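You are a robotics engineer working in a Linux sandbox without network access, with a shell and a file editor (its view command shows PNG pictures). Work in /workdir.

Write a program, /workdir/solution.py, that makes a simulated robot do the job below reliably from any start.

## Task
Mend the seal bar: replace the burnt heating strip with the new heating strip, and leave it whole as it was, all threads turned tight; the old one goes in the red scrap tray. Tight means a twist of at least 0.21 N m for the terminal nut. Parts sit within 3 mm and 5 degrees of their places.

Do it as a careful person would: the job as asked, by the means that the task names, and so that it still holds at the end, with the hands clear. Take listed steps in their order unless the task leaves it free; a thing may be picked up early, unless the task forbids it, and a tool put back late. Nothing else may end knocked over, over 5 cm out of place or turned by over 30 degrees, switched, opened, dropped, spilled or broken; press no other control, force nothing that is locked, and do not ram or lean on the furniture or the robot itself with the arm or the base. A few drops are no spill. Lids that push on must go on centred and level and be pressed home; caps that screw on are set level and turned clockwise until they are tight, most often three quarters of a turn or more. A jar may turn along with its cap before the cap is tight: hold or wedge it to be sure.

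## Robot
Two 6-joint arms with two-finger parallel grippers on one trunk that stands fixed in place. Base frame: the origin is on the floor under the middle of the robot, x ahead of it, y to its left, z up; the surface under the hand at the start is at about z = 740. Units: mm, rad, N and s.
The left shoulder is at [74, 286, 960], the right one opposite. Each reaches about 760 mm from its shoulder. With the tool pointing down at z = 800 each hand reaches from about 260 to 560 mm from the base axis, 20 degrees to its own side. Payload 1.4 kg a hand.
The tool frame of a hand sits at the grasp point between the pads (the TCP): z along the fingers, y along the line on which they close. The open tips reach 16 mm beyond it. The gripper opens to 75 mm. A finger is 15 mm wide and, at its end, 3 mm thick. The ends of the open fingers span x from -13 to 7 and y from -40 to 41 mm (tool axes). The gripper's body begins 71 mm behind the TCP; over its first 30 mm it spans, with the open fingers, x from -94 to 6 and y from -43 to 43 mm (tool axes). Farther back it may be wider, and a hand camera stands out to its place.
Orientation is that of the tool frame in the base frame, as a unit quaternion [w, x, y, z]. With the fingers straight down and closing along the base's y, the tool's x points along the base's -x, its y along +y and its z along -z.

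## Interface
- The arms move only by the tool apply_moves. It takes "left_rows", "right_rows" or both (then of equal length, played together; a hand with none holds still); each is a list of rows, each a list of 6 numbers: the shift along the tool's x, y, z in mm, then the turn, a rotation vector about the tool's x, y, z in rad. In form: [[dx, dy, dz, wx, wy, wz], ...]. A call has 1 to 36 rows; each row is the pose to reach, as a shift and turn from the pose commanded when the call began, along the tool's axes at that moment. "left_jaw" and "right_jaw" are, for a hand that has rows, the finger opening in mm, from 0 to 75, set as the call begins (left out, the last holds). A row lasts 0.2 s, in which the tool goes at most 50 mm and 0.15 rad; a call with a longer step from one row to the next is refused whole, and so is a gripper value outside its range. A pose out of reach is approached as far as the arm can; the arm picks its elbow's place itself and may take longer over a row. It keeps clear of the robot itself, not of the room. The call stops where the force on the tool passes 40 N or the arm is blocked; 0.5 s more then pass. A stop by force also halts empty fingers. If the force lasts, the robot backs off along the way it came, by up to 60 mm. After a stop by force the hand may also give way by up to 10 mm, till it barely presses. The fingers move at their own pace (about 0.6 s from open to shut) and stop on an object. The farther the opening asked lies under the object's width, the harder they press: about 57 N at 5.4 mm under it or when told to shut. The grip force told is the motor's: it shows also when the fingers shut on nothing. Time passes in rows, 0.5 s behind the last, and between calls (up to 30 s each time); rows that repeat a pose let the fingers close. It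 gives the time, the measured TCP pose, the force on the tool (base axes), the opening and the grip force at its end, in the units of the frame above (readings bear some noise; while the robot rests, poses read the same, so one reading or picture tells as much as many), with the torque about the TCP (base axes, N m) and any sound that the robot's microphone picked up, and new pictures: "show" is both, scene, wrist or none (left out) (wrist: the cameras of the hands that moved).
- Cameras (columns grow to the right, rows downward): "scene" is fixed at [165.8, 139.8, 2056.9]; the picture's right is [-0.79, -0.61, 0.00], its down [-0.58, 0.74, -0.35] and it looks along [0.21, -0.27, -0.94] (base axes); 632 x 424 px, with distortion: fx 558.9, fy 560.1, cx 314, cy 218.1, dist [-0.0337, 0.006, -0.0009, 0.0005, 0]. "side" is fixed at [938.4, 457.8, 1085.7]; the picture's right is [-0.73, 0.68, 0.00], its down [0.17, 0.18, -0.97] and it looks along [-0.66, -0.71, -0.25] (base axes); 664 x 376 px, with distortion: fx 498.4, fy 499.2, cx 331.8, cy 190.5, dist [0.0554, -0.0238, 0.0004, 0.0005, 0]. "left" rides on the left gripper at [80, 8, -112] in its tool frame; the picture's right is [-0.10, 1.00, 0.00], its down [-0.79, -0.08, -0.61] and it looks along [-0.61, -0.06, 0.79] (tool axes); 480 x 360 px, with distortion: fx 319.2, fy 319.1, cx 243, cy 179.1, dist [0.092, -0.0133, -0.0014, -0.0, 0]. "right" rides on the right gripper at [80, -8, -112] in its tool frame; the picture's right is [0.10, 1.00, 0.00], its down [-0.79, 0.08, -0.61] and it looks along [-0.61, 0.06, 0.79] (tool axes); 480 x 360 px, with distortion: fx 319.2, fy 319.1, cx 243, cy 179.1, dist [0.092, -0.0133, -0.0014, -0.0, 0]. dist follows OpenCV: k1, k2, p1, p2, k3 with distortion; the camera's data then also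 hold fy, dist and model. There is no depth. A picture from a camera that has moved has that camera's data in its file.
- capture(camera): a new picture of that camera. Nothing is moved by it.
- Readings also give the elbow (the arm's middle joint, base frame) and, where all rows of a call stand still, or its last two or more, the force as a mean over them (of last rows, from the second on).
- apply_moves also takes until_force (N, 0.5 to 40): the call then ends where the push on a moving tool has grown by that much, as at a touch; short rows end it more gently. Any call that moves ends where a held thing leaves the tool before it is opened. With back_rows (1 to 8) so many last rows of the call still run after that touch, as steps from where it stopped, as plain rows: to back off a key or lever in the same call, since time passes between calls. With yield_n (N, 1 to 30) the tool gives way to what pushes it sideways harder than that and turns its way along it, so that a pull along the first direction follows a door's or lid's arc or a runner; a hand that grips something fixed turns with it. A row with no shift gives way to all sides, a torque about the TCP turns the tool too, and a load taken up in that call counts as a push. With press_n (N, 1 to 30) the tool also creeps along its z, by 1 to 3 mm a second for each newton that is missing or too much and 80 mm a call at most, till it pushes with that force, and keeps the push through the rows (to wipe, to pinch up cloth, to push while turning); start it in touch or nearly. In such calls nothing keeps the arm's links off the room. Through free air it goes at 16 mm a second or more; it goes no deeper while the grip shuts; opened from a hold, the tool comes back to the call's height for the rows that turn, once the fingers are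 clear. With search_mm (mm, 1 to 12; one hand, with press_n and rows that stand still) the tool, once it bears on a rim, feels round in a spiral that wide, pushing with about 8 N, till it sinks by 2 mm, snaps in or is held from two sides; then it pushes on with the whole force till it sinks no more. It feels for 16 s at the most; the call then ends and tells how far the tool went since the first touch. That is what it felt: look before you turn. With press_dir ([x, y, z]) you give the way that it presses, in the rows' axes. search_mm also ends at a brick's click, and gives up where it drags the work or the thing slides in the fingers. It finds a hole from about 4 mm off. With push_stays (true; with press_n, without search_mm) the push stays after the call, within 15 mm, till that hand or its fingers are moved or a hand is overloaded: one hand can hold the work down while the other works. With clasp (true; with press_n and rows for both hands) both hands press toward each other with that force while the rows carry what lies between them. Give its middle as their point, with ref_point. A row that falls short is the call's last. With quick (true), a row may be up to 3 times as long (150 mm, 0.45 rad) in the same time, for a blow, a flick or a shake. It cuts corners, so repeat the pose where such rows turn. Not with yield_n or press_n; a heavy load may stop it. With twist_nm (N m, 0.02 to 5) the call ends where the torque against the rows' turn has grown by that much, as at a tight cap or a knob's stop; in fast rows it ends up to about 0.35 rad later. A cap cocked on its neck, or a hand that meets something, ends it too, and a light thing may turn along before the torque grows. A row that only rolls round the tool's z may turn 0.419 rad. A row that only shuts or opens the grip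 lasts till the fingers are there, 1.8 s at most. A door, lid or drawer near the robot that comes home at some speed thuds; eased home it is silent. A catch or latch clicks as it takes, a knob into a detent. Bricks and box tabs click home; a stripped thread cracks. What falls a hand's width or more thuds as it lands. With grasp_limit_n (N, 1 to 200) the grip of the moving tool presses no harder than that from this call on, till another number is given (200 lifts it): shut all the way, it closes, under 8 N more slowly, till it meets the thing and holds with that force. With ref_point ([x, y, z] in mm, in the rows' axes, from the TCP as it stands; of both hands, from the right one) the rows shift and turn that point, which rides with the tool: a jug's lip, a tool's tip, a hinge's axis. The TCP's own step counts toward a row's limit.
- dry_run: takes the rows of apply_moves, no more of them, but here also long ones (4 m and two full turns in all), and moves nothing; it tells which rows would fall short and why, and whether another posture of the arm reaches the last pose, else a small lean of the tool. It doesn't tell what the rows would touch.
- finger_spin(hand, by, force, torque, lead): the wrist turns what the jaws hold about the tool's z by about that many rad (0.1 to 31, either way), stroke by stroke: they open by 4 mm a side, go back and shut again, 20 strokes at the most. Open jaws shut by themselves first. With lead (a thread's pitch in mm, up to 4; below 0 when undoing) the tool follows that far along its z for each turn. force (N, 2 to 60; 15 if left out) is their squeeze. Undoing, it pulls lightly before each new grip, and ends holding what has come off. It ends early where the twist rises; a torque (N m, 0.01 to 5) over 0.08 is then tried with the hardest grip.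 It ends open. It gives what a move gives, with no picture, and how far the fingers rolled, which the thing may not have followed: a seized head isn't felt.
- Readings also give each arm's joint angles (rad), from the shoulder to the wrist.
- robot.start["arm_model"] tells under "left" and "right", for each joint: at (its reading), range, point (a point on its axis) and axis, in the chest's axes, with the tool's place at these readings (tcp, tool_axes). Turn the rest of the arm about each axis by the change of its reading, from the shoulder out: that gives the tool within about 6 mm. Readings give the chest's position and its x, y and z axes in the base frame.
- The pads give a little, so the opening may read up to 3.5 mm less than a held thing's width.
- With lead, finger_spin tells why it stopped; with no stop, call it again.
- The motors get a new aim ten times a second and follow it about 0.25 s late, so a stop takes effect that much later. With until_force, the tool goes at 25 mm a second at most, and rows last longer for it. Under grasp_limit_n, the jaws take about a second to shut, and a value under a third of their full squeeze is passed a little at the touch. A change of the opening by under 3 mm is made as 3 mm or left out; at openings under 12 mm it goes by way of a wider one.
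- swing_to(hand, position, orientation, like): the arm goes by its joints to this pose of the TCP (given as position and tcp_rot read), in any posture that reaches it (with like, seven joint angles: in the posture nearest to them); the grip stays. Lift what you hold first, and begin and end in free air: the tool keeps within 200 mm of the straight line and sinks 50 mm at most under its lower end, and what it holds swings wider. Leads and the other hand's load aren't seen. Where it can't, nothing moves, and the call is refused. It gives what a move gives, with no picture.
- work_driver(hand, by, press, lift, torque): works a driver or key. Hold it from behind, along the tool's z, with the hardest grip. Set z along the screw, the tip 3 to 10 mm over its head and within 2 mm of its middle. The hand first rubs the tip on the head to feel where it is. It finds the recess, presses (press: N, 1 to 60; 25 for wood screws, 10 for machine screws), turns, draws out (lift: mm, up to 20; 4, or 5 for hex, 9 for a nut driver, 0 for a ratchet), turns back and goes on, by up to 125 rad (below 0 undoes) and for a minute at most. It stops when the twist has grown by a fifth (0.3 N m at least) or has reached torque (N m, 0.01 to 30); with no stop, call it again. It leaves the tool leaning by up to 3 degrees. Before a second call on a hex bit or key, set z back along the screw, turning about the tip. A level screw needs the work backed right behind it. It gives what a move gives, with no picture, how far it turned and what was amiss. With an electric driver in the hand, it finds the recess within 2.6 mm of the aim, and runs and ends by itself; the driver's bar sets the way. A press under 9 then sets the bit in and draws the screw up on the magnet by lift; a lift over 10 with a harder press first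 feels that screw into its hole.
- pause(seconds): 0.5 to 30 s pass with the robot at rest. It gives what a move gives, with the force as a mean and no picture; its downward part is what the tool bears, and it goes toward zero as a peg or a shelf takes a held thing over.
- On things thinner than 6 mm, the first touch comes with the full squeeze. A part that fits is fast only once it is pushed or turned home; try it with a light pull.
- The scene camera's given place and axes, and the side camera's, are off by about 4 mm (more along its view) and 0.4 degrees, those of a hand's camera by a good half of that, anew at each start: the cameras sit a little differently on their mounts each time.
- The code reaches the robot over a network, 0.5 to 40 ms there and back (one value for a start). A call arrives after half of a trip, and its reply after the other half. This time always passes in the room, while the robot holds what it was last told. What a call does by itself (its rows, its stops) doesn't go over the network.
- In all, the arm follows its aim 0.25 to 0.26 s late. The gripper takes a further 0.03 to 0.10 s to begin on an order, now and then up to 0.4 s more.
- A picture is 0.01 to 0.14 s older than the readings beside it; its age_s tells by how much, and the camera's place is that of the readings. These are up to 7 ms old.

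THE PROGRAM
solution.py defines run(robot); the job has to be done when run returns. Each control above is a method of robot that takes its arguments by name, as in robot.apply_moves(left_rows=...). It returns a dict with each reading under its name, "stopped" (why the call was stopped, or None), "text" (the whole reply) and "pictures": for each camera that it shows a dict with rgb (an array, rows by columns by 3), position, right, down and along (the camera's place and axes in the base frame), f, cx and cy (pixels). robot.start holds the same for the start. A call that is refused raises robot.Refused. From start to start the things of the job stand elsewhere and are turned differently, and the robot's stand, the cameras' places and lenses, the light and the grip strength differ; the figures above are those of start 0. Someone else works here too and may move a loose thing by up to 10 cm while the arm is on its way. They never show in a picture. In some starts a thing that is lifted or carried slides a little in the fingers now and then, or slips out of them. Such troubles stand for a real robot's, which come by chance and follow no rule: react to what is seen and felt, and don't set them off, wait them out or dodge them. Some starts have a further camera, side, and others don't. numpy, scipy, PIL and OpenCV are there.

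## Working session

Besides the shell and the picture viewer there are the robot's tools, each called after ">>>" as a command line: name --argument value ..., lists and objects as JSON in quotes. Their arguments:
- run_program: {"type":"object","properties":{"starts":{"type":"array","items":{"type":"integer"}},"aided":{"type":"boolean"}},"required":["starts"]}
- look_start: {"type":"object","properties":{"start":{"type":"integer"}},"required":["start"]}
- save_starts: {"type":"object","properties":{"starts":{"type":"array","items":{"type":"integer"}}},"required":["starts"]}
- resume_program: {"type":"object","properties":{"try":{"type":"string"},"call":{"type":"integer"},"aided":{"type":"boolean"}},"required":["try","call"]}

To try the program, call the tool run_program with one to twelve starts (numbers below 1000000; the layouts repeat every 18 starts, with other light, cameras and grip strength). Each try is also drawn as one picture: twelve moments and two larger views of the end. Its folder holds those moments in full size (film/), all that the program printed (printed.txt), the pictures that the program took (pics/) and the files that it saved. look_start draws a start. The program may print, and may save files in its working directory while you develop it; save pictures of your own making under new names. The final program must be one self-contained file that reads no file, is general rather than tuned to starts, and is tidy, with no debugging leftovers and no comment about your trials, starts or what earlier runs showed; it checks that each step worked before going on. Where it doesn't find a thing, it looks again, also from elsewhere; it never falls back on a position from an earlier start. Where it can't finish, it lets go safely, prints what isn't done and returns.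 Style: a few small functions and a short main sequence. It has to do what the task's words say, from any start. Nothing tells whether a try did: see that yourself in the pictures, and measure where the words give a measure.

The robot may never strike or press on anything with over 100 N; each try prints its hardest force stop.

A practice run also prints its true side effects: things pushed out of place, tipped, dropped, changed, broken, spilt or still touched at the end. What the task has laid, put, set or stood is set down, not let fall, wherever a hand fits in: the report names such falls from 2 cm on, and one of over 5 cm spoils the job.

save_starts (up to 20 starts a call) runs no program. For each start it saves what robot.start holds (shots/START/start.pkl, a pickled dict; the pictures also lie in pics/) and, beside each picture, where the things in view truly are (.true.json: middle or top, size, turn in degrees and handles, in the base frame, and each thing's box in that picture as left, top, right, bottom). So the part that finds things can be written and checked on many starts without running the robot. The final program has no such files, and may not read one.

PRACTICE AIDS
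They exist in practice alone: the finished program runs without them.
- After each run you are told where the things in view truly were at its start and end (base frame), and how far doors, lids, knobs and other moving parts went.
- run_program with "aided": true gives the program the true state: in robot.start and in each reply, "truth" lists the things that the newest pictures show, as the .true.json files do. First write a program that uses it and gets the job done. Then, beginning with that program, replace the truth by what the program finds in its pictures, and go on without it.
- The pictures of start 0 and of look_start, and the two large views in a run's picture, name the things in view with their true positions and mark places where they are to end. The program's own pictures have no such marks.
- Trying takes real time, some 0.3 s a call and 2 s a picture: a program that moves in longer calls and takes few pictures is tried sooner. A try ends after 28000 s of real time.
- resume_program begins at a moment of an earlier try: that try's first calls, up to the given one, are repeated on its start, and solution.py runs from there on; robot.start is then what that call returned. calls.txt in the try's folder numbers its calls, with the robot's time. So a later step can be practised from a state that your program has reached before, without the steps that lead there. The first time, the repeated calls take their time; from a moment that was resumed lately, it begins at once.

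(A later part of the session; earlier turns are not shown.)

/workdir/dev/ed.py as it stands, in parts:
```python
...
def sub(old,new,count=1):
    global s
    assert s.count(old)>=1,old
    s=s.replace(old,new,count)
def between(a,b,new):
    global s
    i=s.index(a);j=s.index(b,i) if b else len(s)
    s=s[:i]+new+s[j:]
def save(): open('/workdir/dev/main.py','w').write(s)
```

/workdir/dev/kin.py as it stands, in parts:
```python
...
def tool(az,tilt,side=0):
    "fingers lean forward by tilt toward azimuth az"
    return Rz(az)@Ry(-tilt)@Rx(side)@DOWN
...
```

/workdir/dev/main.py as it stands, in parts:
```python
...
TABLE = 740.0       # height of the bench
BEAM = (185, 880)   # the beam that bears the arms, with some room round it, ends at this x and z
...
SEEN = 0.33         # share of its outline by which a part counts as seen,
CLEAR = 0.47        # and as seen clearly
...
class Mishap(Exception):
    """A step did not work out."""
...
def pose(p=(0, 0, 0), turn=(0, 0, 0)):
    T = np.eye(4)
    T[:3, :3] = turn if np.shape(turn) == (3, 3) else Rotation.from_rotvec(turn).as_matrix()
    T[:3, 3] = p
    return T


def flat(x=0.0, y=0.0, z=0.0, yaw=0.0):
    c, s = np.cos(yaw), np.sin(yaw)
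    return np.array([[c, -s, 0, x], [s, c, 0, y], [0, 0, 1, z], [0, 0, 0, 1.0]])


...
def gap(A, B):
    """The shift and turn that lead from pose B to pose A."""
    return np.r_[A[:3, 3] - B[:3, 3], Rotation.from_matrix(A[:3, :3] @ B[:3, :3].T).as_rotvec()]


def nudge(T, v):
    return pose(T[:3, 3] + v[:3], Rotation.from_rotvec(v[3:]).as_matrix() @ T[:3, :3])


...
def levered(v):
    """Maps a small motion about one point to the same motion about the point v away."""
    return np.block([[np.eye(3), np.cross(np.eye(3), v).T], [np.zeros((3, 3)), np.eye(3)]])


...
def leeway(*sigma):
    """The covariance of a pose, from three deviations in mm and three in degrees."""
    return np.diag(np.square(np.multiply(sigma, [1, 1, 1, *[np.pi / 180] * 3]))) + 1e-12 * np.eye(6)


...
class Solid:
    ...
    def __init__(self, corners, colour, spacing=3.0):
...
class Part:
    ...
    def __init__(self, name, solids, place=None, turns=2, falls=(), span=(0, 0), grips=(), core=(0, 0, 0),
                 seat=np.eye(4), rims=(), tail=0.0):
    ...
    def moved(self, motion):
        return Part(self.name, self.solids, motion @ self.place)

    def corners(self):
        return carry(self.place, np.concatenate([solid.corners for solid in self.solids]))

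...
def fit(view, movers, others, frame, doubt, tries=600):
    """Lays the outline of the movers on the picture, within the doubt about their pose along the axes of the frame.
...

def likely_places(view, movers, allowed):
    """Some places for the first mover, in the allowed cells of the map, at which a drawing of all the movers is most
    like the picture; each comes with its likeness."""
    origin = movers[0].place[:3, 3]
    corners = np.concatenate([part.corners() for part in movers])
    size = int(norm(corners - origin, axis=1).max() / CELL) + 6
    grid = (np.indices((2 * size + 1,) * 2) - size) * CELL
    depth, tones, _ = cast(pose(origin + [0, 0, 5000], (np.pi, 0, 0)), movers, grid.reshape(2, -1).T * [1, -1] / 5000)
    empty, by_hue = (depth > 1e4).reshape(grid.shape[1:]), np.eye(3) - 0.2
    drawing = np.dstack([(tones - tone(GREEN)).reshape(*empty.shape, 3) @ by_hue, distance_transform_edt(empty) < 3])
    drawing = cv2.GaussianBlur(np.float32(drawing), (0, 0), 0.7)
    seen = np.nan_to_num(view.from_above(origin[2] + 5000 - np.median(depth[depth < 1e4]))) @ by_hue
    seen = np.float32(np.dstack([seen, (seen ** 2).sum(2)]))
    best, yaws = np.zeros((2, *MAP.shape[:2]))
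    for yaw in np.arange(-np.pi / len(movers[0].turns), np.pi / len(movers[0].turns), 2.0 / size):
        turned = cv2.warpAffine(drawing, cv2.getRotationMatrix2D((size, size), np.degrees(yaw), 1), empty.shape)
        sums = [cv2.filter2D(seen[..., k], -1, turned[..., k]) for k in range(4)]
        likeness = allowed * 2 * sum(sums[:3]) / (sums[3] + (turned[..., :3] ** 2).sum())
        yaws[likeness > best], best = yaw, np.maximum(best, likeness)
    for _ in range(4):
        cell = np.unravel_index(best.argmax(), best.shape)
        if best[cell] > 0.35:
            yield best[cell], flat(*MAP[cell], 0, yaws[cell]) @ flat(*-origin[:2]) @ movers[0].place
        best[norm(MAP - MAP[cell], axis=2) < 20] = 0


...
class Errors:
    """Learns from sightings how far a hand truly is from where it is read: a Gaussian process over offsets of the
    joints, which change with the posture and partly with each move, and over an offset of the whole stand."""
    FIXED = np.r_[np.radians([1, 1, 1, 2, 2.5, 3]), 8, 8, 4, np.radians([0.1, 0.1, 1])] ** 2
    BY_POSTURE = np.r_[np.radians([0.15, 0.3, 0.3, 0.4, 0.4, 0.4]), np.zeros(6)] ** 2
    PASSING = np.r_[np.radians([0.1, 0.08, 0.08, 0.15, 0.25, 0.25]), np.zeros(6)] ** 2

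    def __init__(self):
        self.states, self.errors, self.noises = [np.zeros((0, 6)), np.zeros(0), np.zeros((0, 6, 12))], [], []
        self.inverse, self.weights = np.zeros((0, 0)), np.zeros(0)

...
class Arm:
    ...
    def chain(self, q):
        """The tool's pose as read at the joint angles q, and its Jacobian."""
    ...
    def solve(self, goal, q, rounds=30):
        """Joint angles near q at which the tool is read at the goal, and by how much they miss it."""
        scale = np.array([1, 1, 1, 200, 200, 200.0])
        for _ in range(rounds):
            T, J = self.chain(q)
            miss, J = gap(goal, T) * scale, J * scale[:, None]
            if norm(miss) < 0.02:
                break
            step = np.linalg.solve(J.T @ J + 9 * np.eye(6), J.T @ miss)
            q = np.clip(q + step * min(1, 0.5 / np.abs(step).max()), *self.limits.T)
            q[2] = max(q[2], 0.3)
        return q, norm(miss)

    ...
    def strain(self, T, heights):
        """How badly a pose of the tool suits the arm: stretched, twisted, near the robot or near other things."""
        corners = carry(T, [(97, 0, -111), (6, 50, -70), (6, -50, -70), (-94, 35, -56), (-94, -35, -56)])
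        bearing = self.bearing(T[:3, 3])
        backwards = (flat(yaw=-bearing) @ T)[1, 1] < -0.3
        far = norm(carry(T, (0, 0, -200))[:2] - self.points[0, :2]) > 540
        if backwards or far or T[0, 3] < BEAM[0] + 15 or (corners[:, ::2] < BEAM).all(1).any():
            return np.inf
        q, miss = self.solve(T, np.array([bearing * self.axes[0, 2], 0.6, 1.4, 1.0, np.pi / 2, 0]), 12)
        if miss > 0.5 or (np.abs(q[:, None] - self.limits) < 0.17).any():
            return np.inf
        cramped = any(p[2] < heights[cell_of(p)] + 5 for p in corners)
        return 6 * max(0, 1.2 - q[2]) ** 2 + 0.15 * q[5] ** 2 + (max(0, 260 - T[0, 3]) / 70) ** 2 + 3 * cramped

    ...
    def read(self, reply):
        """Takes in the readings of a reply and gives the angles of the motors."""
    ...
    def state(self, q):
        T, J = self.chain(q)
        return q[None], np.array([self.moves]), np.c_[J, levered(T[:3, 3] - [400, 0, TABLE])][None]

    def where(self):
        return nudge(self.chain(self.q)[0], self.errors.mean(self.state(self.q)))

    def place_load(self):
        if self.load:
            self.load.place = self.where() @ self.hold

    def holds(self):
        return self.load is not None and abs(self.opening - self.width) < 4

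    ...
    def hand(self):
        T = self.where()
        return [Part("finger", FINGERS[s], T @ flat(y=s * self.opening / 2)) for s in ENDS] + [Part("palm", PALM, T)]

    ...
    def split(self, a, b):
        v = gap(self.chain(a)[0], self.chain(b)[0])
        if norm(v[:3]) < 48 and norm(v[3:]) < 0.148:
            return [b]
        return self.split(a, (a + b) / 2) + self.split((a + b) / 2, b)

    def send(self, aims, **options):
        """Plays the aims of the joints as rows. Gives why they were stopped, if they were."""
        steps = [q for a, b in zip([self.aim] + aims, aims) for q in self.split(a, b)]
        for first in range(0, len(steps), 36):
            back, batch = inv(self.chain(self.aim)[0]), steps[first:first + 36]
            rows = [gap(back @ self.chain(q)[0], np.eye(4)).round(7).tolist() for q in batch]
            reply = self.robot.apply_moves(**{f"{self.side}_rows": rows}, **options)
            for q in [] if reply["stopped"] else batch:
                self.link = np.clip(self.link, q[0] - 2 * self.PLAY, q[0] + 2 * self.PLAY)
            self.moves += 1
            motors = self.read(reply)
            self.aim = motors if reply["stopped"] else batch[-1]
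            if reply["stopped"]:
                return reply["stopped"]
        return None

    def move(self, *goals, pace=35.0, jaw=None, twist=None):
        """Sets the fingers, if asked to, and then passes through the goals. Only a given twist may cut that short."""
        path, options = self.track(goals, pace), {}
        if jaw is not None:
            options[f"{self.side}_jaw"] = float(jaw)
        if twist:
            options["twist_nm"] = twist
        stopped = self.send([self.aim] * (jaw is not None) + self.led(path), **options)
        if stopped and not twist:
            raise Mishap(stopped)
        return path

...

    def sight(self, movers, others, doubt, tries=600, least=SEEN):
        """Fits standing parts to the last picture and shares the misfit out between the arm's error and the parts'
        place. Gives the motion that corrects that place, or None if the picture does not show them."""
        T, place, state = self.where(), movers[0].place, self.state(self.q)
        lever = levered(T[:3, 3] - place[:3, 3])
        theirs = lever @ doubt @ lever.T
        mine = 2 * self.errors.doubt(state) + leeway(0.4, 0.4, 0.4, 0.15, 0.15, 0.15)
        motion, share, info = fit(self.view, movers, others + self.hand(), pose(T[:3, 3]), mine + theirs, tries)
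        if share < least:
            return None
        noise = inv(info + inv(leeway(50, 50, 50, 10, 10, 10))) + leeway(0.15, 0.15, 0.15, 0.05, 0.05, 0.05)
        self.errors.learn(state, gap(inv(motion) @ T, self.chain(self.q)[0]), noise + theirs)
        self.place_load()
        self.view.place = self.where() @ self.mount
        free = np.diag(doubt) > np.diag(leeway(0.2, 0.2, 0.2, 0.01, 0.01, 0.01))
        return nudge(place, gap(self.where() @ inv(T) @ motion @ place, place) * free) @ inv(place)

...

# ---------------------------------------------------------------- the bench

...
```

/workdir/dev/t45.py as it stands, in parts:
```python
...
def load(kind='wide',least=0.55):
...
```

```bash
cd /workdir/dev && cat dbg.py && cat sol.sh show.sh ed.py && echo ---- && cat t45.py && echo ---- && cat t46.py
```

```text
"dev wrapper: logging, overlays, checkpoints"
import sys,time,pickle,traceback
sys.path.insert(0,'/workdir/dev')
import main
from main import *
np.set_printoptions(suppress=True,precision=1,linewidth=220)
deg=np.radians
def overlay(view, movers, others=(), k=2, gain=0.7):
    o = Outline(view, list(movers), list(others))
    im = cv2.resize((255 * (view.rgb[..., ::-1] / 255) ** gain).astype(np.uint8), None, fx=k, fy=k, interpolation=cv2.INTER_CUBIC)
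    if len(o.P):
        off, found = o.measure(2.5)
        for p, d, f in zip(view.pixels(o.xy), off, found):
            cv2.circle(im, tuple(np.round(((p + .5) * k - .5) * 8).astype(int)), 8, (255, 0, 0) if f > .4 and abs(d) < 1 else (0, 0, 255), -1, cv2.LINE_AA, 3)
    return im
def six(v): return '(%.1f %.1f %.1f|%.1f %.1f %.1f)'%(*v[:3],*np.degrees(v[3:]))
def yaw_of(T): return np.degrees(np.arctan2(T[1,0],T[0,0]))
class Logged:
    def __init__(s, robot):
        s.robot, s.start, s.Refused, s.log, s.n = robot, robot.start, robot.Refused, [dict(call='start', r=robot.start,n=0)], 0
    def __getattr__(s, name):
        if name.startswith('__'): raise AttributeError(name)
        def f(**kw):
            r = getattr(s.robot, name)(**kw); s.n += 1
            s.log.append(dict(call=name, kw=kw, r=r, n=s.n))
            odd=[k for k in r if ' ' in k and not k.startswith(('left_','right_','chest','stops so far')) and 'joints allow' not in k]
            if r.get('stopped') or odd: say('  !!',s.n,r.get('stopped'),[(k,r[k]) for k in odd if k!=r.get('stopped')][:4])
            return r
        return f
    def __reduce__(s): return (type(None), ())
    def truths(s,*names):
        r=[l['r'] for l in s.log if 'truth' in l['r'] and l['r'].get('pictures')]
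        return [(t['name'][:9],t.get('centre'),t.get('yaw'),t.get('tilt')) for t in r[-1]['truth'] if 'centre' in t and any(n in t['name'] for n in names)] if r else ''
OUT=None;R=None;last={};FITS=[]
SOLIDS={'jig':'JIG','seal bar':'BAR','scrap tray':'TRAY','strip rest':'REST','new strip':'NEW_STRIP','burnt strip':'OLD_STRIP','cover':'COVER','end clamp':'CLAMP','terminal nut':'NUT','palm':'PALM'}
def slim(p): return (p.name+('' if p.name!='finger' else '+' if p.solids[0].corners[:,1].max()>1 else '-'),p.place.copy())
def fat(name,place): return Part(name,main.FINGERS[1 if name[-1]=='+' else -1] if name.startswith('finger') else getattr(main,SOLIDS[name]),place)
def records(run):
    log={l['n']:l['r'] for l in pickle.load(open(f'/workdir/runs/{run}/log.pkl','rb'))}
    for f in pickle.load(open(f'/workdir/runs/{run}/fits.pkl','rb')):
        r=log[f['n']];f=dict(f)
        if not r.get('pictures'): continue
        f['view']=View(list(r['pictures'].values())[0],f['place']);f['truth']=r.get('truth');f['camera']=list(r['pictures'])[0]
        f['movers']=[fat(*p) for p in f['movers']];f['others']=[fat(*p) for p in f['others']];yield f
def say(*a):
    print(*a,file=OUT,flush=True)
def patch(cls,name):
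    def deco(f):
        old=getattr(cls,name)
        setattr(cls,name,lambda *a,**k:f(old,*a,**k))
    return deco
@patch(main,'fit')
def _(old,view,movers,*a,**k):
    r=old(view,movers,*a,**k);last.setdefault('fits',[]).append((movers[0].name,r[1]))
    FITS.append(dict(n=R.n if R else 0,place=view.place.copy(),movers=[slim(p) for p in movers],others=[slim(p) for p in a[0]],args=a[1:],kw=k,result=r));return r
@patch(main,'search')
def _(old,view,movers,*a):
    rs=list(old(view,movers,*a));say('  search',movers[0].name,' | '.join('%.2f %s %.1f'%(w,(m@movers[0].place)[:3,3],yaw_of(m@movers[0].place)) for w,m in rs));return rs
@patch(Arm,'sight')
def _(old,A,movers,others,doubt,*a):
    T=A.where();m=old(A,movers,others,doubt,*a);sh=last['fits'][-1][1];P=movers[0].place
    if sh: last['line']+=' | %s %.2f'%(movers[0].name[:9],sh)+('' if m is None else ' arm'+six(gap(A.where(),T)) if movers[0].name=='jig' else ' %.1f %.1f %.1f %.1f°'%(*gap(m@P,P)[:3],np.degrees(gap(m@P,P)[5]))+(' pitch %.1f'%np.degrees((m@P)[2,0]) if abs((m@P)[2,0])>1e-3 else ''))
    return m
@patch(Arm,'sight_load')
def _(old,A,others):
    F=flat(z=12);H=A.gripped
    try: old(A,others)
    finally: last['line']+=' | load %.2f %.2f '%tuple(f[1] for f in last['fits'][-2:])+six(gap(inv(F)@A.hold@inv(H)@F,np.eye(4)))
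@patch(Arm,'picture')
def _(old,A):
    m=A.mount;old(A);last['view']=v=A.view
    if not A.errors.errors: say('  fingers %.2f'%last['fits'][-1][1],six(gap(A.mount,m)))
    return v
@patch(Bench,'look')
def _(old,B,A,*t,**k):
    last['line']=''
    try: return old(B,A,*t,**k)
    finally:
        if A.load:
            P=inv(B.bar.place)@A.load.place;e={'new strip':-158,'cover':-144}.get(A.load.name,0)
            if abs(P[1,3])<10: last['line']+=' at %s'%carry(P,(e,0,0))+(' far %s'%carry(P,(-e,0,0)) if e else '')
        say('  look',R.n,last['line']+'');last['line']=None;cv2.imwrite(f'ov_{R.n:03d}.jpg',overlay(last['view'],B.parts,A.hand()))
@patch(Arm,'move')
def _(old,A,*g,**k):
    try: return old(A,*g,**k)
    finally:
        r=R.log[-1]['r']
        if VERBOSE and k.get('pace')!=4 and (k.get('pace',35)<8 or len(g)>2 or not g or VERBOSE>1) and A.side+'_opening' in r:
            say('    move',R.n,A.side[0],six(gap(A.where(),g[-1])) if g else '','F',np.array(r[A.side+'_ft_force']),'M %.2f jaw %.1f'%(A.twist,A.opening))
@patch(Bench,'plan')
def _(old,B,part,places):
    t=time.time();A,grip,turn,k=r=old(B,part,places);P=places[k]
    say('  plan %.1fs'%(time.time()-t),A.side,'lean %.0f'%np.degrees(np.arccos(-grip[2,2])),'grip',grip[:3,3],'to',P[:3,3],'%.0f'%yaw_of(P));return r
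@patch(Bench,'face')
def _(old,B,nut,way):
    A,g=r=old(B,nut,way);say('  face',A.side,'lean %.0f'%np.degrees(np.arccos(-g[0][2,2])),len(g));return r
VERBOSE=1
def _mishap(self,*a):
    Exception.__init__(self,*a);say('  MISHAP',R.n,*a,'<'.join(f.name for f in traceback.extract_stack()[-2:-9:-1] if f.filename.endswith('main.py')))
Mishap.__init__=_mishap
@patch(Bench,'offset')
def _(old,B,part,seat):
    P=inv(B.bar.place@seat)@part.place;say('    at',old(B,part,seat),carry(P,(part.tail,0,0)) if part.tail else '');return old(B,part,seat)
def lie(P): return '%s yaw %.0f z-axis %s'%(P[:3,3],yaw_of(P),np.round(P[:3,2]*100).astype(int))
@patch(Bench,'pin')
def _(old,B,A,part,*a):
    if last.get('line') is not None: return old(B,A,part,*a)
    last['line']='';n0=len(FITS);t=time.time()
    try: return old(B,A,part,*a)
    finally:
        best={}
        for f in FITS[n0:-1]:
            P=f['movers'][0][1];k=(*np.round(P[2,:3],1).tolist(),);best[k]=max(best.get(k,0),f['result'][1])
        if len(FITS)>n0+10: del FITS[n0:-1]
        say('  pin',R.n,'%.0fs'%(time.time()-t),last['line'],lie(part.place),'astray'*int(part.astray),{k:round(float(v),2) for k,v in best.items()},R.truths(part.name[-3:]));last['line']=None
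        cv2.imwrite(f'ov_{R.n:03d}.jpg',overlay(A.view,B.parts,A.hand()))
@patch(Bench,'take')
def _(old,B,A,part,grip):
    if part.fallen() and not part.tail:
        G=part.refuge[0].place@part.refuge[1];say('  tumble',A.side,'lean %.0f -> %.0f'%tuple(np.degrees(np.arcsin((P@grip)[2,0]*-1)) for P in (part.place,G)),'to',lie(G))
    return old(B,A,part,grip)
def go(robot,resume=None,until=None,extra=None,back=0):
    global OUT,R
    OUT=open('dbg.txt','w');R=robot=Logged(robot);first=0
    try:
        if resume:
            R.n=resume[1];first,B=pickle.load(open('/workdir/runs/%s/ck_%d.pkl'%resume,'rb'));B.robot=R;first-=back
            for A in B.arms:
                A.robot=R
                if 'tucked' in A.__dict__: A.aside=0 if A.__dict__.pop('tucked') else None
            F=Bench(type('X',(),dict(start=pickle.load(open('/workdir/shots/0/start.pkl','rb')))))
            def allparts(b): return [b.jig,b.bar,b.tray,b.rest,b.new,b.old,b.cover,*b.clamps,*b.nuts]
            for p,f in zip(allparts(B),allparts(F)): p.__dict__.update({k:v for k,v in f.__dict__.items() if k!='place' and (k not in ('lay','refuge','lost','astray') or k not in p.__dict__)})
            for o,f in [(B,F),*zip(B.arms,F.arms)]: o.__dict__.update({k:v for k,v in f.__dict__.items() if k not in o.__dict__})
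        else: B=Bench(R)
        steps=steps_of(B)
        for k in range(first,until or len(steps)):
            name,step,*parts=steps[k];say('STEP',k,name,'n=%d t=%.0f'%(R.n,R.log[-1]['r'].get('t',0)))
            B.persist(step,*parts)
            say('  truth',R.truths('heating','cover','end clamp','terminal'))
            for A in B.arms: A.view=None
            pickle.dump((k+1,B),open(f'ck_{R.n}.pkl','wb'))
        if extra: extra(B)
        else: B.withdraw()
        say('DONE')
    except Exception as e:
        say(traceback.format_exc());print('FAILED',repr(e))
    finally:
        pickle.dump(R.log,open('log.pkl','wb'));pickle.dump(FITS,open('fits.pkl','wb'))
TRACE=0
def trace(A,what):
    if TRACE:
        r=R.capture(camera=A.side);cv2.imwrite(f'tr_{R.n:03d}.jpg',r['pictures'][A.side]['rgb'][...,::-1])
        say('    trace',R.n,what,'tip z %.1f'%carry(A.where(),(0,0,14.7))[2],R.truths('end clamp','terminal'))
@patch(Bench,'stroke')
def _(old,B,A,*a,**k):
    r=old(B,A,*a,**k);trace(A,'stroke');return r
@patch(Bench,'swing_back')
def _(old,B,A,*a,**k):
    r=old(B,A,*a,**k);trace(A,'back');return r
@patch(Bench,'creep')
def _(old,B,A,*a,**k):
    r=old(B,A,*a,**k)
    if r: trace(A,'crept')
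    return r
#!/bin/bash
cat > /workdir/solution.py <<X
import sys
sys.path.insert(0,'/workdir/dev')
import dbg
def run(robot):
    dbg.go(robot$1)
X
date
#!/bin/bash
# compact view of a dbg.txt: drops the routine nut strokes
f=/workdir/runs/$1/dbg.txt
awk -v from=${2:-0} -v to=${3:-99} '/^STEP/{k=$2; nut=($0~/unscrew|tighten/); c=0} {if(k<from||k>to)next} /^    move/{if(nut){c++; buf[c%6]=$0; if(c<=3)print; next}} {if(nut&&c>3){for(i=(c-5>4?c-5:4);i<=c;i++)print buf[i%6]; c=0} print}' $f | cut -c1-${4:-250}
"tiny editing helpers for main.py"
s=open('/workdir/dev/main.py').read()
def sub(old,new,count=1):
    global s
    assert s.count(old)>=1,old
    s=s.replace(old,new,count)
def between(a,b,new):
    global s
    i=s.index(a);j=s.index(b,i) if b else len(s)
    s=s[:i]+new+s[j:]
def save(): open('/workdir/dev/main.py','w').write(s)
----
"variance components of the arm's errors"
import sys,pickle,glob
sys.path.insert(0,'/workdir/dev')
from main import *
from scipy.linalg import cho_factor,cho_solve
np.set_printoptions(suppress=True,precision=2,linewidth=200)
def links(A,q):
    T,axes,points,Ts=np.eye(4),[],[],[]
    for axis,point,R in zip(A.axes,A.points,Rotation.from_rotvec(A.axes*(q-A.zero)[:,None]).as_matrix()):
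        axes.append(T[:3,:3]@axis);points.append(carry(T,point));T=T@pose(point-R@point,R);Ts.append(T)
    return np.array(axes),np.array(points),Ts,T@A.tool
def load(kind='wide',least=0.55):
    sets=[]
    for f in sorted(glob.glob('/tmp/gp_*.pkl')):
        arms,out=pickle.load(open(f,'rb'))
        for s,A in arms.items():
            o=[];seen=set()
            for x in out:
                if x['side']!=s or x['wide'][1]<least or x['moves'] in seen: continue
                seen.add(x['moves']);m,sh,info=x[kind]
                T0,J=A.chain(x['q']);T=inv(m)@x['camera']@inv(A.mount)
                noise=inv(info+inv(leeway(50,50,50,10,10,10)))
                if np.sqrt(np.diag(noise))[:3].max()>6: continue
                ax,pt,Ts,_=links(A,x['q'])
                cm=[(pt[1]+pt[2])/2,(pt[2]+pt[3])/2,carry(T0,(-5,0,-110))];ms=[1.0,1.2,1.0];first=[1,2,5]
                tau=np.array([sum(w*ax[j]@np.cross(c-pt[j],(0,0,-9.81e-3)) for c,w,k in zip(cm,ms,first) if k>=j) for j in range(6)])
                o.append(dict(x,e=gap(T,T0),noise=noise,J=J,T=T0,Ts=Ts,tau=tau,ax=ax,pt=pt))
            if len(o)>8: sets.append((f[8:-4]+s[0],A,o))
    return sets
def components(o):
    q=np.array([x['q'] for x in o]);mv=np.array([x['moves'] for x in o]);J=np.array([x['J'] for x in o]);tau=np.array([x['tau'] for x in o]);n=len(o)
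    apart=((q[:,None]-q)**2).sum(2);fresh=0.7**np.abs(mv[:,None]-mv);one=np.ones((n,n));D=np.pi/180
    C={}
    def add(name,B,k=one):
        B=B.reshape(6*n,-1);C[name]=np.float32((B@B.T)*np.kron(k,np.ones((6,6))))
    W=np.array([levered(x['T'][:3,3]-[400,0,TABLE]) for x in o]);R=np.array([block_diag(x['T'][:3,:3],x['T'][:3,:3]) for x in o])
    for j in range(6):
        add(f'fix{j}',J[:,:,j]*D)
        add(f'post{j}',J[:,:,j]*D,np.exp(-apart))
        add(f'pass{j}',J[:,:,j]*D,np.exp(-10*apart)*fresh)
        if 'own' in USE: add(f'own{j}',J[:,:,j]*D,np.exp(-(q[:,None,j]-q[:,j])**2))
        if 'sag' in USE and 0<j: add(f'sag{j}',J[:,:,j]*D*tau[:,[j]])
        if 'sign' in USE and j>2: add(f'sign{j}',J[:,:,j]*D*np.tanh(tau[:,[j]]/0.1))
    add('basexy',W[:,:,:2]);add('basez',W[:,:,2]);add('basetilt',W[:,:,3:5]*D);add('baseyaw',W[:,:,5]*D)
    if 'tool' in USE: add('toolxyz',R[:,:,:3]);add('toolrot',R[:,:,3:]*D)
    if 'link' in USE:
        add('len',np.array([np.concatenate([np.r_[T[:3,:3],np.zeros((3,3))] for T in x['Ts'][:5]],1) for x in o]))
        add('twist',np.array([np.concatenate([levered(x['T'][:3,3]-p)[:,3:]@T[:3,:3] for T,p in zip(x['Ts'][:5],x['pt'][1:])],1) for x in o])*D)
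    if 'xyz' in USE:
        I=np.tile(np.eye(6),(n,1,1));add('xyz',I[:,:,:3],np.exp(-apart));add('rot',I[:,:,3:]*D,np.exp(-apart))
    C['info']=np.float32(block_diag(*[x['noise'] for x in o]))
    if 'viewbias' in USE:
        L=np.array([np.linalg.cholesky(x['noise']) for x in o]);S=np.array([np.real(__import__('scipy.linalg').linalg.sqrtm(x['noise']*np.outer(SC,SC)))/SC[:,None] for x in o]);add('viewbias',S,np.exp(-10*apart))
    C['floor']=np.float32(np.kron(np.eye(n),np.diag([1,1,1,0,0,0])));C['floorrot']=np.float32(np.kron(np.eye(n),np.diag([0,0,0,1,1,1])*D*D))
    return C
SC=np.array([1,1,1,150,150,150.])
def tune(sets,iters=25):
    Cs=[components(o) for _,_,o in sets];names=list(Cs[0]);th=np.array([4. if k[:3] in('fix','bas') else 1 if k in('info','viewbias') else .1 for k in names])
    for it in range(iters):
        num=np.zeros(len(th));den=num.copy();ll=0;cnt=0
        for C,(_,_,o) in zip(Cs,sets):
            y=np.concatenate([x['e'] for x in o]);K=sum(t*C[k].astype(float) for t,k in zip(th,names));K+=np.diag(np.diag(K))*1e-6;c=cho_factor(K);Ki=cho_solve(c,np.eye(len(y)));a=Ki@y
            ll+=-.5*y@a-np.log(np.diag(c[0])).sum();cnt+=len(o)
            for i,k in enumerate(names): num[i]+=a@C[k]@a;den[i]+=(Ki*C[k]).sum()
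        th*=np.clip(np.maximum(num,1e-12)/np.maximum(den,1e-12),.2,5)
    print(USE,'ll/obs %.3f'%(ll/cnt),cnt,' '.join('%s=%.2f'%(k,t**.5) for k,t in zip(names,th)),flush=True)
USE=[]
if __name__=='__main__':
    sets=load(sys.argv[1]);sets=[(a,b,o[::2] if len(o)>60 else o) for a,b,o in sets];print([(a,len(o)) for a,_,o in sets])
    for u in sys.argv[2:]:
        USE=u.split(',');tune(sets)
----
import sys
sys.path.insert(0,'/workdir/dev')
import t45
from t45 import *
D=np.pi/180
def basis(x):
    T=x['T'];R=block_diag(T[:3,:3],T[:3,:3]);J=x['J']
    lever=(levered(T[:3,:3]@(CM))@J)[2]/100
    return np.c_[J,J*lever,levered(T[:3,3]-[400,0,TABLE]),R]
CM=np.array([-5,0,-110.])
def K_of(o,FIX,POST,PASS,kap=1):
    q=np.array([x['q'] for x in o]);mv=np.array([x['moves'] for x in o]);B=np.array([basis(x) for x in o])
    apart=((q[:,None]-q)**2).sum(2)[...,None];fresh=0.7**np.abs(mv[:,None]-mv)[...,None]
    sh=FIX+POST*np.exp(-kap*apart)+PASS*np.exp(-10*apart)*fresh
    return ((B[:,None]*sh[:,:,None])@B.transpose(0,2,1)).transpose(0,2,1,3).reshape(6*len(o),-1),B
FIX=np.r_[np.radians([.5,.5,.5,2.5,1.2,3.3, 0,.15,.15,.7,.5,.5]),10,10,3,np.radians([.6,.6,.3]),2,2,2.5,np.radians([.25,.25,.25])]**2+1e-14
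POST=np.r_[np.radians([.12,.13,.05,.08,.17,.15]),np.zeros(18)]**2
PASS=np.r_[np.radians([.13,.06,.03,.05,.05,.05]),np.zeros(18)]**2
s=np.r_[[1/D]*12,1,1,1,[1/D]*3,1,1,1,[1/D]*3]
if __name__=='__main__':
  sets=load('firm');H=0;g=0
  for name,A,o in sets:
    K,B=K_of(o,FIX,POST,PASS);N=block_diag(*[2.1*x['noise']+leeway(.18,.18,.18,.08,.08,.08) for x in o]);y=np.concatenate([x['e'] for x in o])
    Ki=inv(K+N);B=B.reshape(-1,24);G=(B*FIX);m=G.T@Ki@y;sd=np.sqrt(FIX-np.einsum('ij,ik,kj->j',G,Ki,G))
    print(name[-3:],'%3d'%len(o),m*s);H=H+B.T@Ki@B;g=g+B.T@Ki@y
  print('sd     ',sd*s);C=inv(H+np.diag(1/FIX/4))
  print('common ',C@g*s);print('sd     ',np.sqrt(np.diag(C))*s)
```

```bash
cd /workdir/dev && cat t43.py t41.py t44.py t40.py; ls ../runs | tail -20; ls /tmp/gp_* /tmp/scenes.pkl
```

```text
"collect wide refits of all world fits, with the arm's state"
import sys,pickle,time,glob,os
sys.path.insert(0,'/workdir/dev')
from dbg import *
import dbg
from multiprocessing import Pool
def job(run):
    log=pickle.load(open(f'/workdir/runs/{run}/log.pkl','rb'))
    cks=sorted(glob.glob(f'/workdir/runs/{run}/ck_*.pkl'),key=lambda s:int(s.split('_')[-1][:-4]))
    qs={}
    for c in cks:
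        B=pickle.load(open(c,'rb'))[1]
        for A in B.arms:
            for q,m in zip(*A.errors.states[:2]): qs[A.side,int(m)]=q
    rr=None;arms={A.side:A for A in B.arms};moves={'left':0,'right':0};at={}
    for l in log[1:]:
        for s in moves: moves[s]+=s+'_rows' in l['kw']
        rr=l['r'] if 'left_position' in l['r'] else rr;at[l['n']]=(dict(moves),rr)
    out=[]
    for f in records(run):
        if f['movers'][0].name!='jig' or f['camera']=='scene' or f['result'][1]<0.25: continue
        s=f['camera'];A=arms[s];m=at[f['n']][0][s];r=at[f['n']][1]
        A.link=r[s+'_joint angles'][0];motors=A.read(r)
        q=qs.get((s,m),motors)
        frame,doubt=f['args'][:2]
        first=np.sqrt(doubt[0,0])>12
        wide=doubt if first else 6*doubt+leeway(2,2,2,0.7,0.7,0.7)
        res=main.fit(f['view'],f['movers'],f['others'],frame,wide,3000)
        if res[1]<f['result'][1]-0.03: res=f['result']
        mv=[p.moved(res[0]) for p in f['movers']]
        firm=[p for p in mv if p.name in('jig','seal bar','terminal nut')]
        F2=pose((res[0]@frame)[:3,3])
        r2=main.fit(f['view'],firm,f['others']+[p for p in mv if p not in firm],F2,leeway(3,3,3,1,1,1),0)
        dbg.FITS.clear()
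        out.append(dict(n=f['n'],side=s,moves=m,q=q,motors=motors,camera=f['view'].place,old=f['result'],wide=res,firm=(r2[0]@res[0],r2[1],r2[2]),frame=frame,doubt=doubt,
            load=[p.name for p in f['others']],force=r[s+'_ft_force'],moment=r[s+'_moment'],opening=r[s+'_opening'],jig=f['movers'][0].place))
    for A in arms.values(): A.robot=None;A.view=None
    pickle.dump((arms,out),open(f'/tmp/gp_{run}.pkl','wb'))
    return run,len(out)
if __name__=='__main__':
    with Pool(2) as p:
        for o in p.imap(job,sys.argv[1:]): print(o,flush=True)
import sys,pickle,time
sys.path.insert(0,'/workdir/dev')
from dbg import *
import dbg
from multiprocessing import Pool
def job(run):
    out=[]
    for f in records(run):
        if f['movers'][0].name!='jig' or f['camera']=='scene' or not 0<f['result'][1]<0.56: continue
        frame,doubt=f['args'][:2]
        res=[main.fit(f['view'],f['movers'],f['others'],frame,doubt*k,t) for k,t in ((1,4000),(4,2000),(12,4000))]
        dbg.FITS.clear()
        tip=frame@np.eye(4)
        out.append('%s %d sd %s old %.2f %s'%(run,f['n'],np.sqrt(np.diag(doubt))[:3],f['result'][1],gap(f['result'][0]@tip,tip)[:3])+''.join(' | %.2f %s'%(r[1],gap(r[0]@tip,tip)[:3]) for r in res))
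    return out
if __name__=='__main__':
    with Pool(2) as p:
        for o in p.imap(job,sys.argv[1:]): print('\n'.join(o))
import sys,re,glob
for f in sorted(sum([glob.glob(f'/workdir/runs/{p}*/dbg.txt') for p in sys.argv[2:]],[])):
    step=None;rows={}
    for l in open(f):
        if l.startswith('STEP'): step=l.split(None,2)[2].split(' n=')[0]+l.split()[1]
        elif l.startswith('    at [') : rows.setdefault(step,[]).append('%.0f'%float(l.split('[')[1].split(']')[0].split()[2]) if len(rows.get(step,[]))>6 else l.split('[')[1].split(']')[0].split()[2])
        elif 'MISHAP' in l and step in rows: rows[step].append('X')
    for k,v in rows.items():
        if sys.argv[1] in k: print(f.split('/')[3],k[-2:],' '.join(v))
import sys,pickle
sys.path.insert(0,'/workdir/dev')
from dbg import *
run=sys.argv[1];a,b=int(sys.argv[2]),int(sys.argv[3])
log=pickle.load(open(f'/workdir/runs/{run}/log.pkl','rb'))
def P(r,s): return pose(r[s+'_position'],Rotation.from_quat(np.roll(r[s+'_tcp_rot'],-1)).as_matrix())
C={s:P(log[0]['r'],s) for s in('left','right')}
for l in log[1:]:
    for s in C:
        rows=l['kw'].get(s+'_rows')
        if rows:
            Cs=[C[s]@pose(r[:3],r[3:]) for r in rows]
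            C[s]=Cs[-1]
            if l['r']['stopped']: C[s]=P(l['r'],s)
            if a<=l['n']<=b:
                print(l['n'],s,len(rows),six(gap(P(l['r'],s),C[s])),P(l['r'],s)[:3,3],np.round(l['r'][s+'_joint angles'],2).tolist())
                if 'out of reach' in l['r']['text']:
                    print(l['r']['text']);print(list(l['r']))
                    for c in Cs: print('   ',c[:3,3],six(gap(P(l['r'],s),c)))
032_start4
032_start7
032_start8
032_start9
033_start56
033_start58
033_start61
033_start62
033_start63
033_start65
033_start66
033_start67
033_start68
033_start69
033_start70
033_start71
034_start66
035_start56
c1
replay
/tmp/gp_033_start56.pkl
/tmp/gp_033_start58.pkl
/tmp/gp_033_start61.pkl
/tmp/gp_033_start63.pkl
/tmp/gp_033_start66.pkl
/tmp/gp_033_start68.pkl
/tmp/gp_033_start69.pkl
/tmp/gp_033_start70.pkl
/tmp/gp_033_start71.pkl
/tmp/scenes.pkl
```

```bash
cd /workdir/dev && cat > t47.py <<'E'
import sys,pickle,glob
sys.path.insert(0,'/workdir/dev')
from main import *
np.set_printoptions(suppress=True,precision=2,linewidth=200)
rows=[]
for f in sorted(glob.glob('/tmp/gp_*.pkl')):
    arms,out=pickle.load(open(f,'rb'))
    for x in out:
        sd=np.sqrt(np.diag(inv(x['firm'][2]+inv(leeway(50,50,50,10,10,10)))))
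        rows.append((x['old'][1],x['wide'][1],x['firm'][1],sd[:3].max(),norm(gap(x['old'][0]@x['frame'],x['wide'][0]@x['frame'])[:3]),norm(gap(x['firm'][0]@x['frame'],x['wide'][0]@x['frame'])[:3]),int(f[-6:-4]),x['n']))
r=np.array(rows);print(len(r))
for k,n in enumerate('old wide firm sd old-wide firm-wide'.split()): print(n,np.percentile(r[:,k],[1,3,10,25,50,75,90,97,99]))
for x in r[np.argsort(np.minimum(r[:,1],r[:,2]))][:40]: print(x)
E
python3 t47.py
```

```text
849
old [0.4  0.45 0.56 0.64 0.71 0.78 0.83 0.87 0.9 ]
wide [0.46 0.51 0.59 0.66 0.73 0.79 0.84 0.88 0.91]
firm [0.4  0.55 0.64 0.71 0.78 0.83 0.87 0.89 0.91]
sd [ 0.41  0.43  0.53  0.72  1.15  2.48 13.68 37.03 49.84]
old-wide [0.   0.01 0.19 0.42 0.81 1.48 2.35 3.54 4.72]
firm-wide [0.   0.06 0.27 0.6  0.99 1.69 2.46 3.46 4.04]
[  0.63   0.64   0.    50.     0.37   0.    69.   428.  ]
[  0.58   0.57   0.    50.     0.16   0.    69.   430.  ]
[ 0.73  0.74  0.   50.    0.36  0.   69.   10.  ]
[ 0.67  0.69  0.   50.    1.    0.   69.    8.  ]
[  0.71   0.71   0.    50.     0.49   0.    68.   427.  ]
[  0.52   0.56   0.3   28.32   0.59   0.98  69.   434.  ]
[ 0.3   0.37  0.33  4.37  1.32  0.38 69.   68.  ]
[ 0.28  0.35  0.37 13.47  3.91  3.03 69.   73.  ]
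[  0.44   0.62   0.36   1.26   4.75   1.26  69.   362.  ]
[  0.38   0.4    0.58   1.27   1.57   0.33  68.   297.  ]
[  0.61   0.71   0.42  11.21   3.74   0.26  68.   421.  ]
[  0.36   0.43   0.67   2.96   1.93   2.92  69.   423.  ]
[  0.41   0.43   0.52   2.92   0.9    3.51  69.   398.  ]
[  0.4    0.66   0.43   2.97   7.97   2.87  68.   265.  ]
[  0.42   0.44   0.63   1.38   2.28   0.74  68.   277.  ]
[  0.33   0.45   0.54   0.87   2.65   0.91  68.   468.  ]
[  0.41   0.45   0.71   3.26   2.09   0.68  69.   486.  ]
[  0.39   0.47   0.45   1.29   2.23   0.77  68.   321.  ]
[  0.4    0.45   0.56   1.2    1.1    0.73  68.   299.  ]
[  0.4    0.46   0.59   1.11   2.51   1.09  68.   275.  ]
[  0.42   0.47   0.49   1.14   0.95   1.25  69.   309.  ]
[  0.48   0.47   0.55   1.27   0.53   0.62  68.   345.  ]
[  0.45   0.47   0.7    3.09   2.11   1.32  66.   266.  ]
[  0.34   0.5    0.48   1.23   2.31   0.54  68.   343.  ]
[  0.48   0.48   0.79   1.37   3.69   3.47  56.   271.  ]
[  0.48   0.48   0.49   1.32   1.86   0.68  68.   376.  ]
[  0.4    0.48   0.61   1.76   3.41   0.85  69.   307.  ]
[  0.45   0.49   0.7    1.17   1.66   0.65  56.   269.  ]
[  0.42   0.49   0.51   1.06   0.99   1.22  69.   331.  ]
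[  0.49   0.49   0.75   2.71   1.72   1.43  66.   313.  ]
[  0.46   0.49   0.56   1.26   0.8    0.65  68.   323.  ]
[  0.51   0.5    0.79   4.28   0.79   0.54  56.   457.  ]
[  0.47   0.52   0.5    1.11   2.97   1.24  69.   355.  ]
[  0.49   0.59   0.5    5.54   4.09   0.82  68.   429.  ]
[  0.42   0.51   0.63   1.47   5.73   0.53  69.   353.  ]
[  0.49   0.51   0.76   2.71   0.71   0.79  66.   123.  ]
[  0.52   0.51   0.75   2.58   0.82   0.86  66.   172.  ]
[  0.43   0.51   0.65   0.44   0.91   1.4   71.   369.  ]
[  0.54   0.55   0.51   0.77   0.73   1.91  63.   342.  ]
[  0.51   0.51   0.61   1.61   5.93   4.27  68.   416.  ]
```

```bash
cd /workdir/dev && cp main.py main_033.py && cat > e1.py <<'E'
from ed import *
# --- fit helper
sub('''def likely_places(view, movers, allowed):''','''def wary_fit(view, movers, others, frame, narrow, wide, margin):
    """The fit within the narrow doubt, unless one within the wide doubt finds more of the outline by the margin."""
    near = fit(view, movers, others, frame, narrow, 1000)
    far = fit(view, movers, others, frame, wide, 3000) if near[1] + margin < 0.8 else near
    return far if far[1] > near[1] + margin else near


def likely_places(view, movers, allowed):''')
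# --- GP
between('''    """Learns from sightings how far''','''    def __init__(self):
        self.states''','''    """Learns from sightings how far a hand truly is from where it is read. It is a Gaussian process over the offsets
    of the joints, their sag under the hand's weight, an offset of the whole stand and one of the tool. The joints'
    offsets also change with the posture and partly with each move."""
    FIXED = np.r_[np.radians([0.6, 0.6, 0.6, 2.5, 1.5, 3.3]), np.radians([0, 0.15, 0.15, 0.7, 0.5, 0.5]),
                  10, 10, 3, np.radians([0.6, 0.6, 0.3]), 2, 2, 2.5, np.radians([0.25, 0.25, 0.25])] ** 2
    BY_POSTURE = np.r_[np.radians([0.13, 0.15, 0.08, 0.12, 0.2, 0.2]), np.zeros(18)] ** 2
    PASSING = np.r_[np.radians([0.13, 0.07, 0.04, 0.06, 0.06, 0.06]), np.zeros(18)] ** 2

''')
sub('np.zeros((0, 6, 12))','np.zeros((0, 6, 24))')
sub('''        T, J = self.chain(q)
        return q[None], np.array([self.moves]), np.c_[J, levered(T[:3, 3] - [400, 0, TABLE])][None]
''','''        """The posture, the count of moves and how each source of error moves the tool."""
        T, J = self.chain(q)
        weight = (levered(T[:3, :3] @ (-5, 0, -110)) @ J)[2] / 100
        sources = np.c_[J, J * weight, levered(T[:3, 3] - [400, 0, TABLE]), block_diag(T[:3, :3], T[:3, :3])]
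        return q[None], np.array([self.moves]), sources[None]
''')
# --- strain: camera near the shoulder
sub('''        if backwards or far or T[0, 3] < BEAM[0] + 15 or (corners[:, ::2] < BEAM).all(1).any():''',
'''        near = norm(corners[0, :2] - self.points[0, :2]) < 80 or (corners[:, ::2] < BEAM).all(1).any()
        if backwards or far or near or T[0, 3] < BEAM[0] + 15:''')
# --- send
between('''        steps = [q for a, b in zip([self.aim] + aims, aims)''','''    def move(self, *goals''','''        while aims:
            steps = [q for a, b in zip([self.aim] + aims, aims) for q in self.split(a, b)]
            back, batch, aims = inv(self.chain(self.aim)[0]), steps[:36], steps[36:]
            rows = [gap(back @ self.chain(q)[0], np.eye(4)).round(7).tolist() for q in batch]
            reply = self.robot.apply_moves(**{f"{self.side}_rows": rows}, **options)
            short = reply["stopped"] or "out of reach" in reply["text"]    # the robot then aims at where it has got to
            for q in [] if short else batch:
                self.link = np.clip(self.link, q[0] - 2 * self.PLAY, q[0] + 2 * self.PLAY)
            self.moves += 1
            motors = self.read(reply)
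            self.aim = motors if short else batch[-1]
            if reply["stopped"]:
                return reply["stopped"]
        return None

''')
# --- sight
between('''    def sight(self, movers, others''','''# ---------------------------------------------------------------- the bench''','''    def doubt(self):
        return 2 * self.errors.doubt(self.state(self.q)) + leeway(0.5, 0.5, 0.5, 0.15, 0.15, 0.15)

    def learn(self, motion, info, doubt):
        """Takes in that the bench seems to have made a motion, apart from a doubt about the things that showed it."""
        noise = 2 * inv(info + inv(leeway(50, 50, 50, 10, 10, 10))) + leeway(0.18, 0.18, 0.18, 0.08, 0.08, 0.08)
        self.errors.learn(self.state(self.q), gap(inv(motion) @ self.where(), self.chain(self.q)[0]), noise + doubt)
        self.place_load()
        self.view.place = self.where() @ self.mount

    def orient(self, firm, slack, others):
        """Corrects the arm by the firm parts in the last picture; the slack ones help to find them. Tells whether they
        were seen clearly."""
        T, others, doubt = self.where(), others + self.hand(), self.doubt()
        wide = 6 * doubt + leeway(2, 2, 2, 0.7, 0.7, 0.7) if self.errors.errors else doubt
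        rough, share, _ = wary_fit(self.view, firm + slack, others, pose(T[:3, 3]), doubt, wide, 0.04)
        firm, slack = ([part.moved(rough) for part in parts] for parts in (firm, slack))
        fine, sure, info = fit(self.view, firm, slack + others, pose((rough @ T)[:3, 3]), leeway(3, 3, 3, 1, 1, 1), 0)
        clear = min(share, sure) > SEEN and max(share, sure) > CLEAR
        if clear:
            self.learn(fine @ rough, info, 0)
        return clear

    def sight(self, movers, others, doubt, tries=600, least=SEEN):
        """Fits standing parts to the last picture and shares the misfit out between the arm's error and the parts'
        place. Gives the motion that corrects that place, or None if the picture does not show them."""
        T, place = self.where(), movers[0].place
        lever = levered(T[:3, 3] - place[:3, 3])
        theirs = lever @ doubt @ lever.T
        motion, share, info = fit(self.view, movers, others + self.hand(), pose(T[:3, 3]), self.doubt() + theirs, tries)
        if share < least:
            return None
        self.learn(motion, info, theirs)
        free = np.diag(doubt) > np.diag(leeway(0.2, 0.2, 0.2, 0.01, 0.01, 0.01))
        return nudge(place, gap(self.where() @ inv(T) @ motion @ place, place) * free) @ inv(place)

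    def sight_load(self, others):
        """Finds how the load sits in the fingers; it may have slid. The pitch of a long load does not show."""
        T, others = self.where(), others + self.hand()
        if not self.holds():
            raise Mishap(f"the {self.load.name} has left the fingers")
        self.load.place = T @ self.gripped
        firm, slid = leeway(1, 0.4, 0.5, 0.4, 0.4, 0.4), leeway(3, 0.4, 5, 0.5, 0.5 if self.load.tail else 5, 0.5)
        motion, share, _ = wary_fit(self.view, [self.load], others, T @ flat(z=12), firm, slid, 0.15)
        if share > SEEN:
            self.hold = inv(T) @ motion @ self.load.place
            if norm(gap(self.hold, self.gripped)[:3]) > 3:
                self.gripped = self.hold
        self.place_load()


''')
save()
E
python3 e1.py; grep -n "gripped" main.py
```

```text
450:        self.load = self.width = self.hold = self.gripped = self.aside = self.view = None
681:        self.load.place = T @ self.gripped
686:            if norm(gap(self.hold, self.gripped)[:3]) > 3:
687:                self.gripped = self.hold
902:        arm.hold = arm.gripped = nudge(np.eye(4), offset) @ inv(grip)
```

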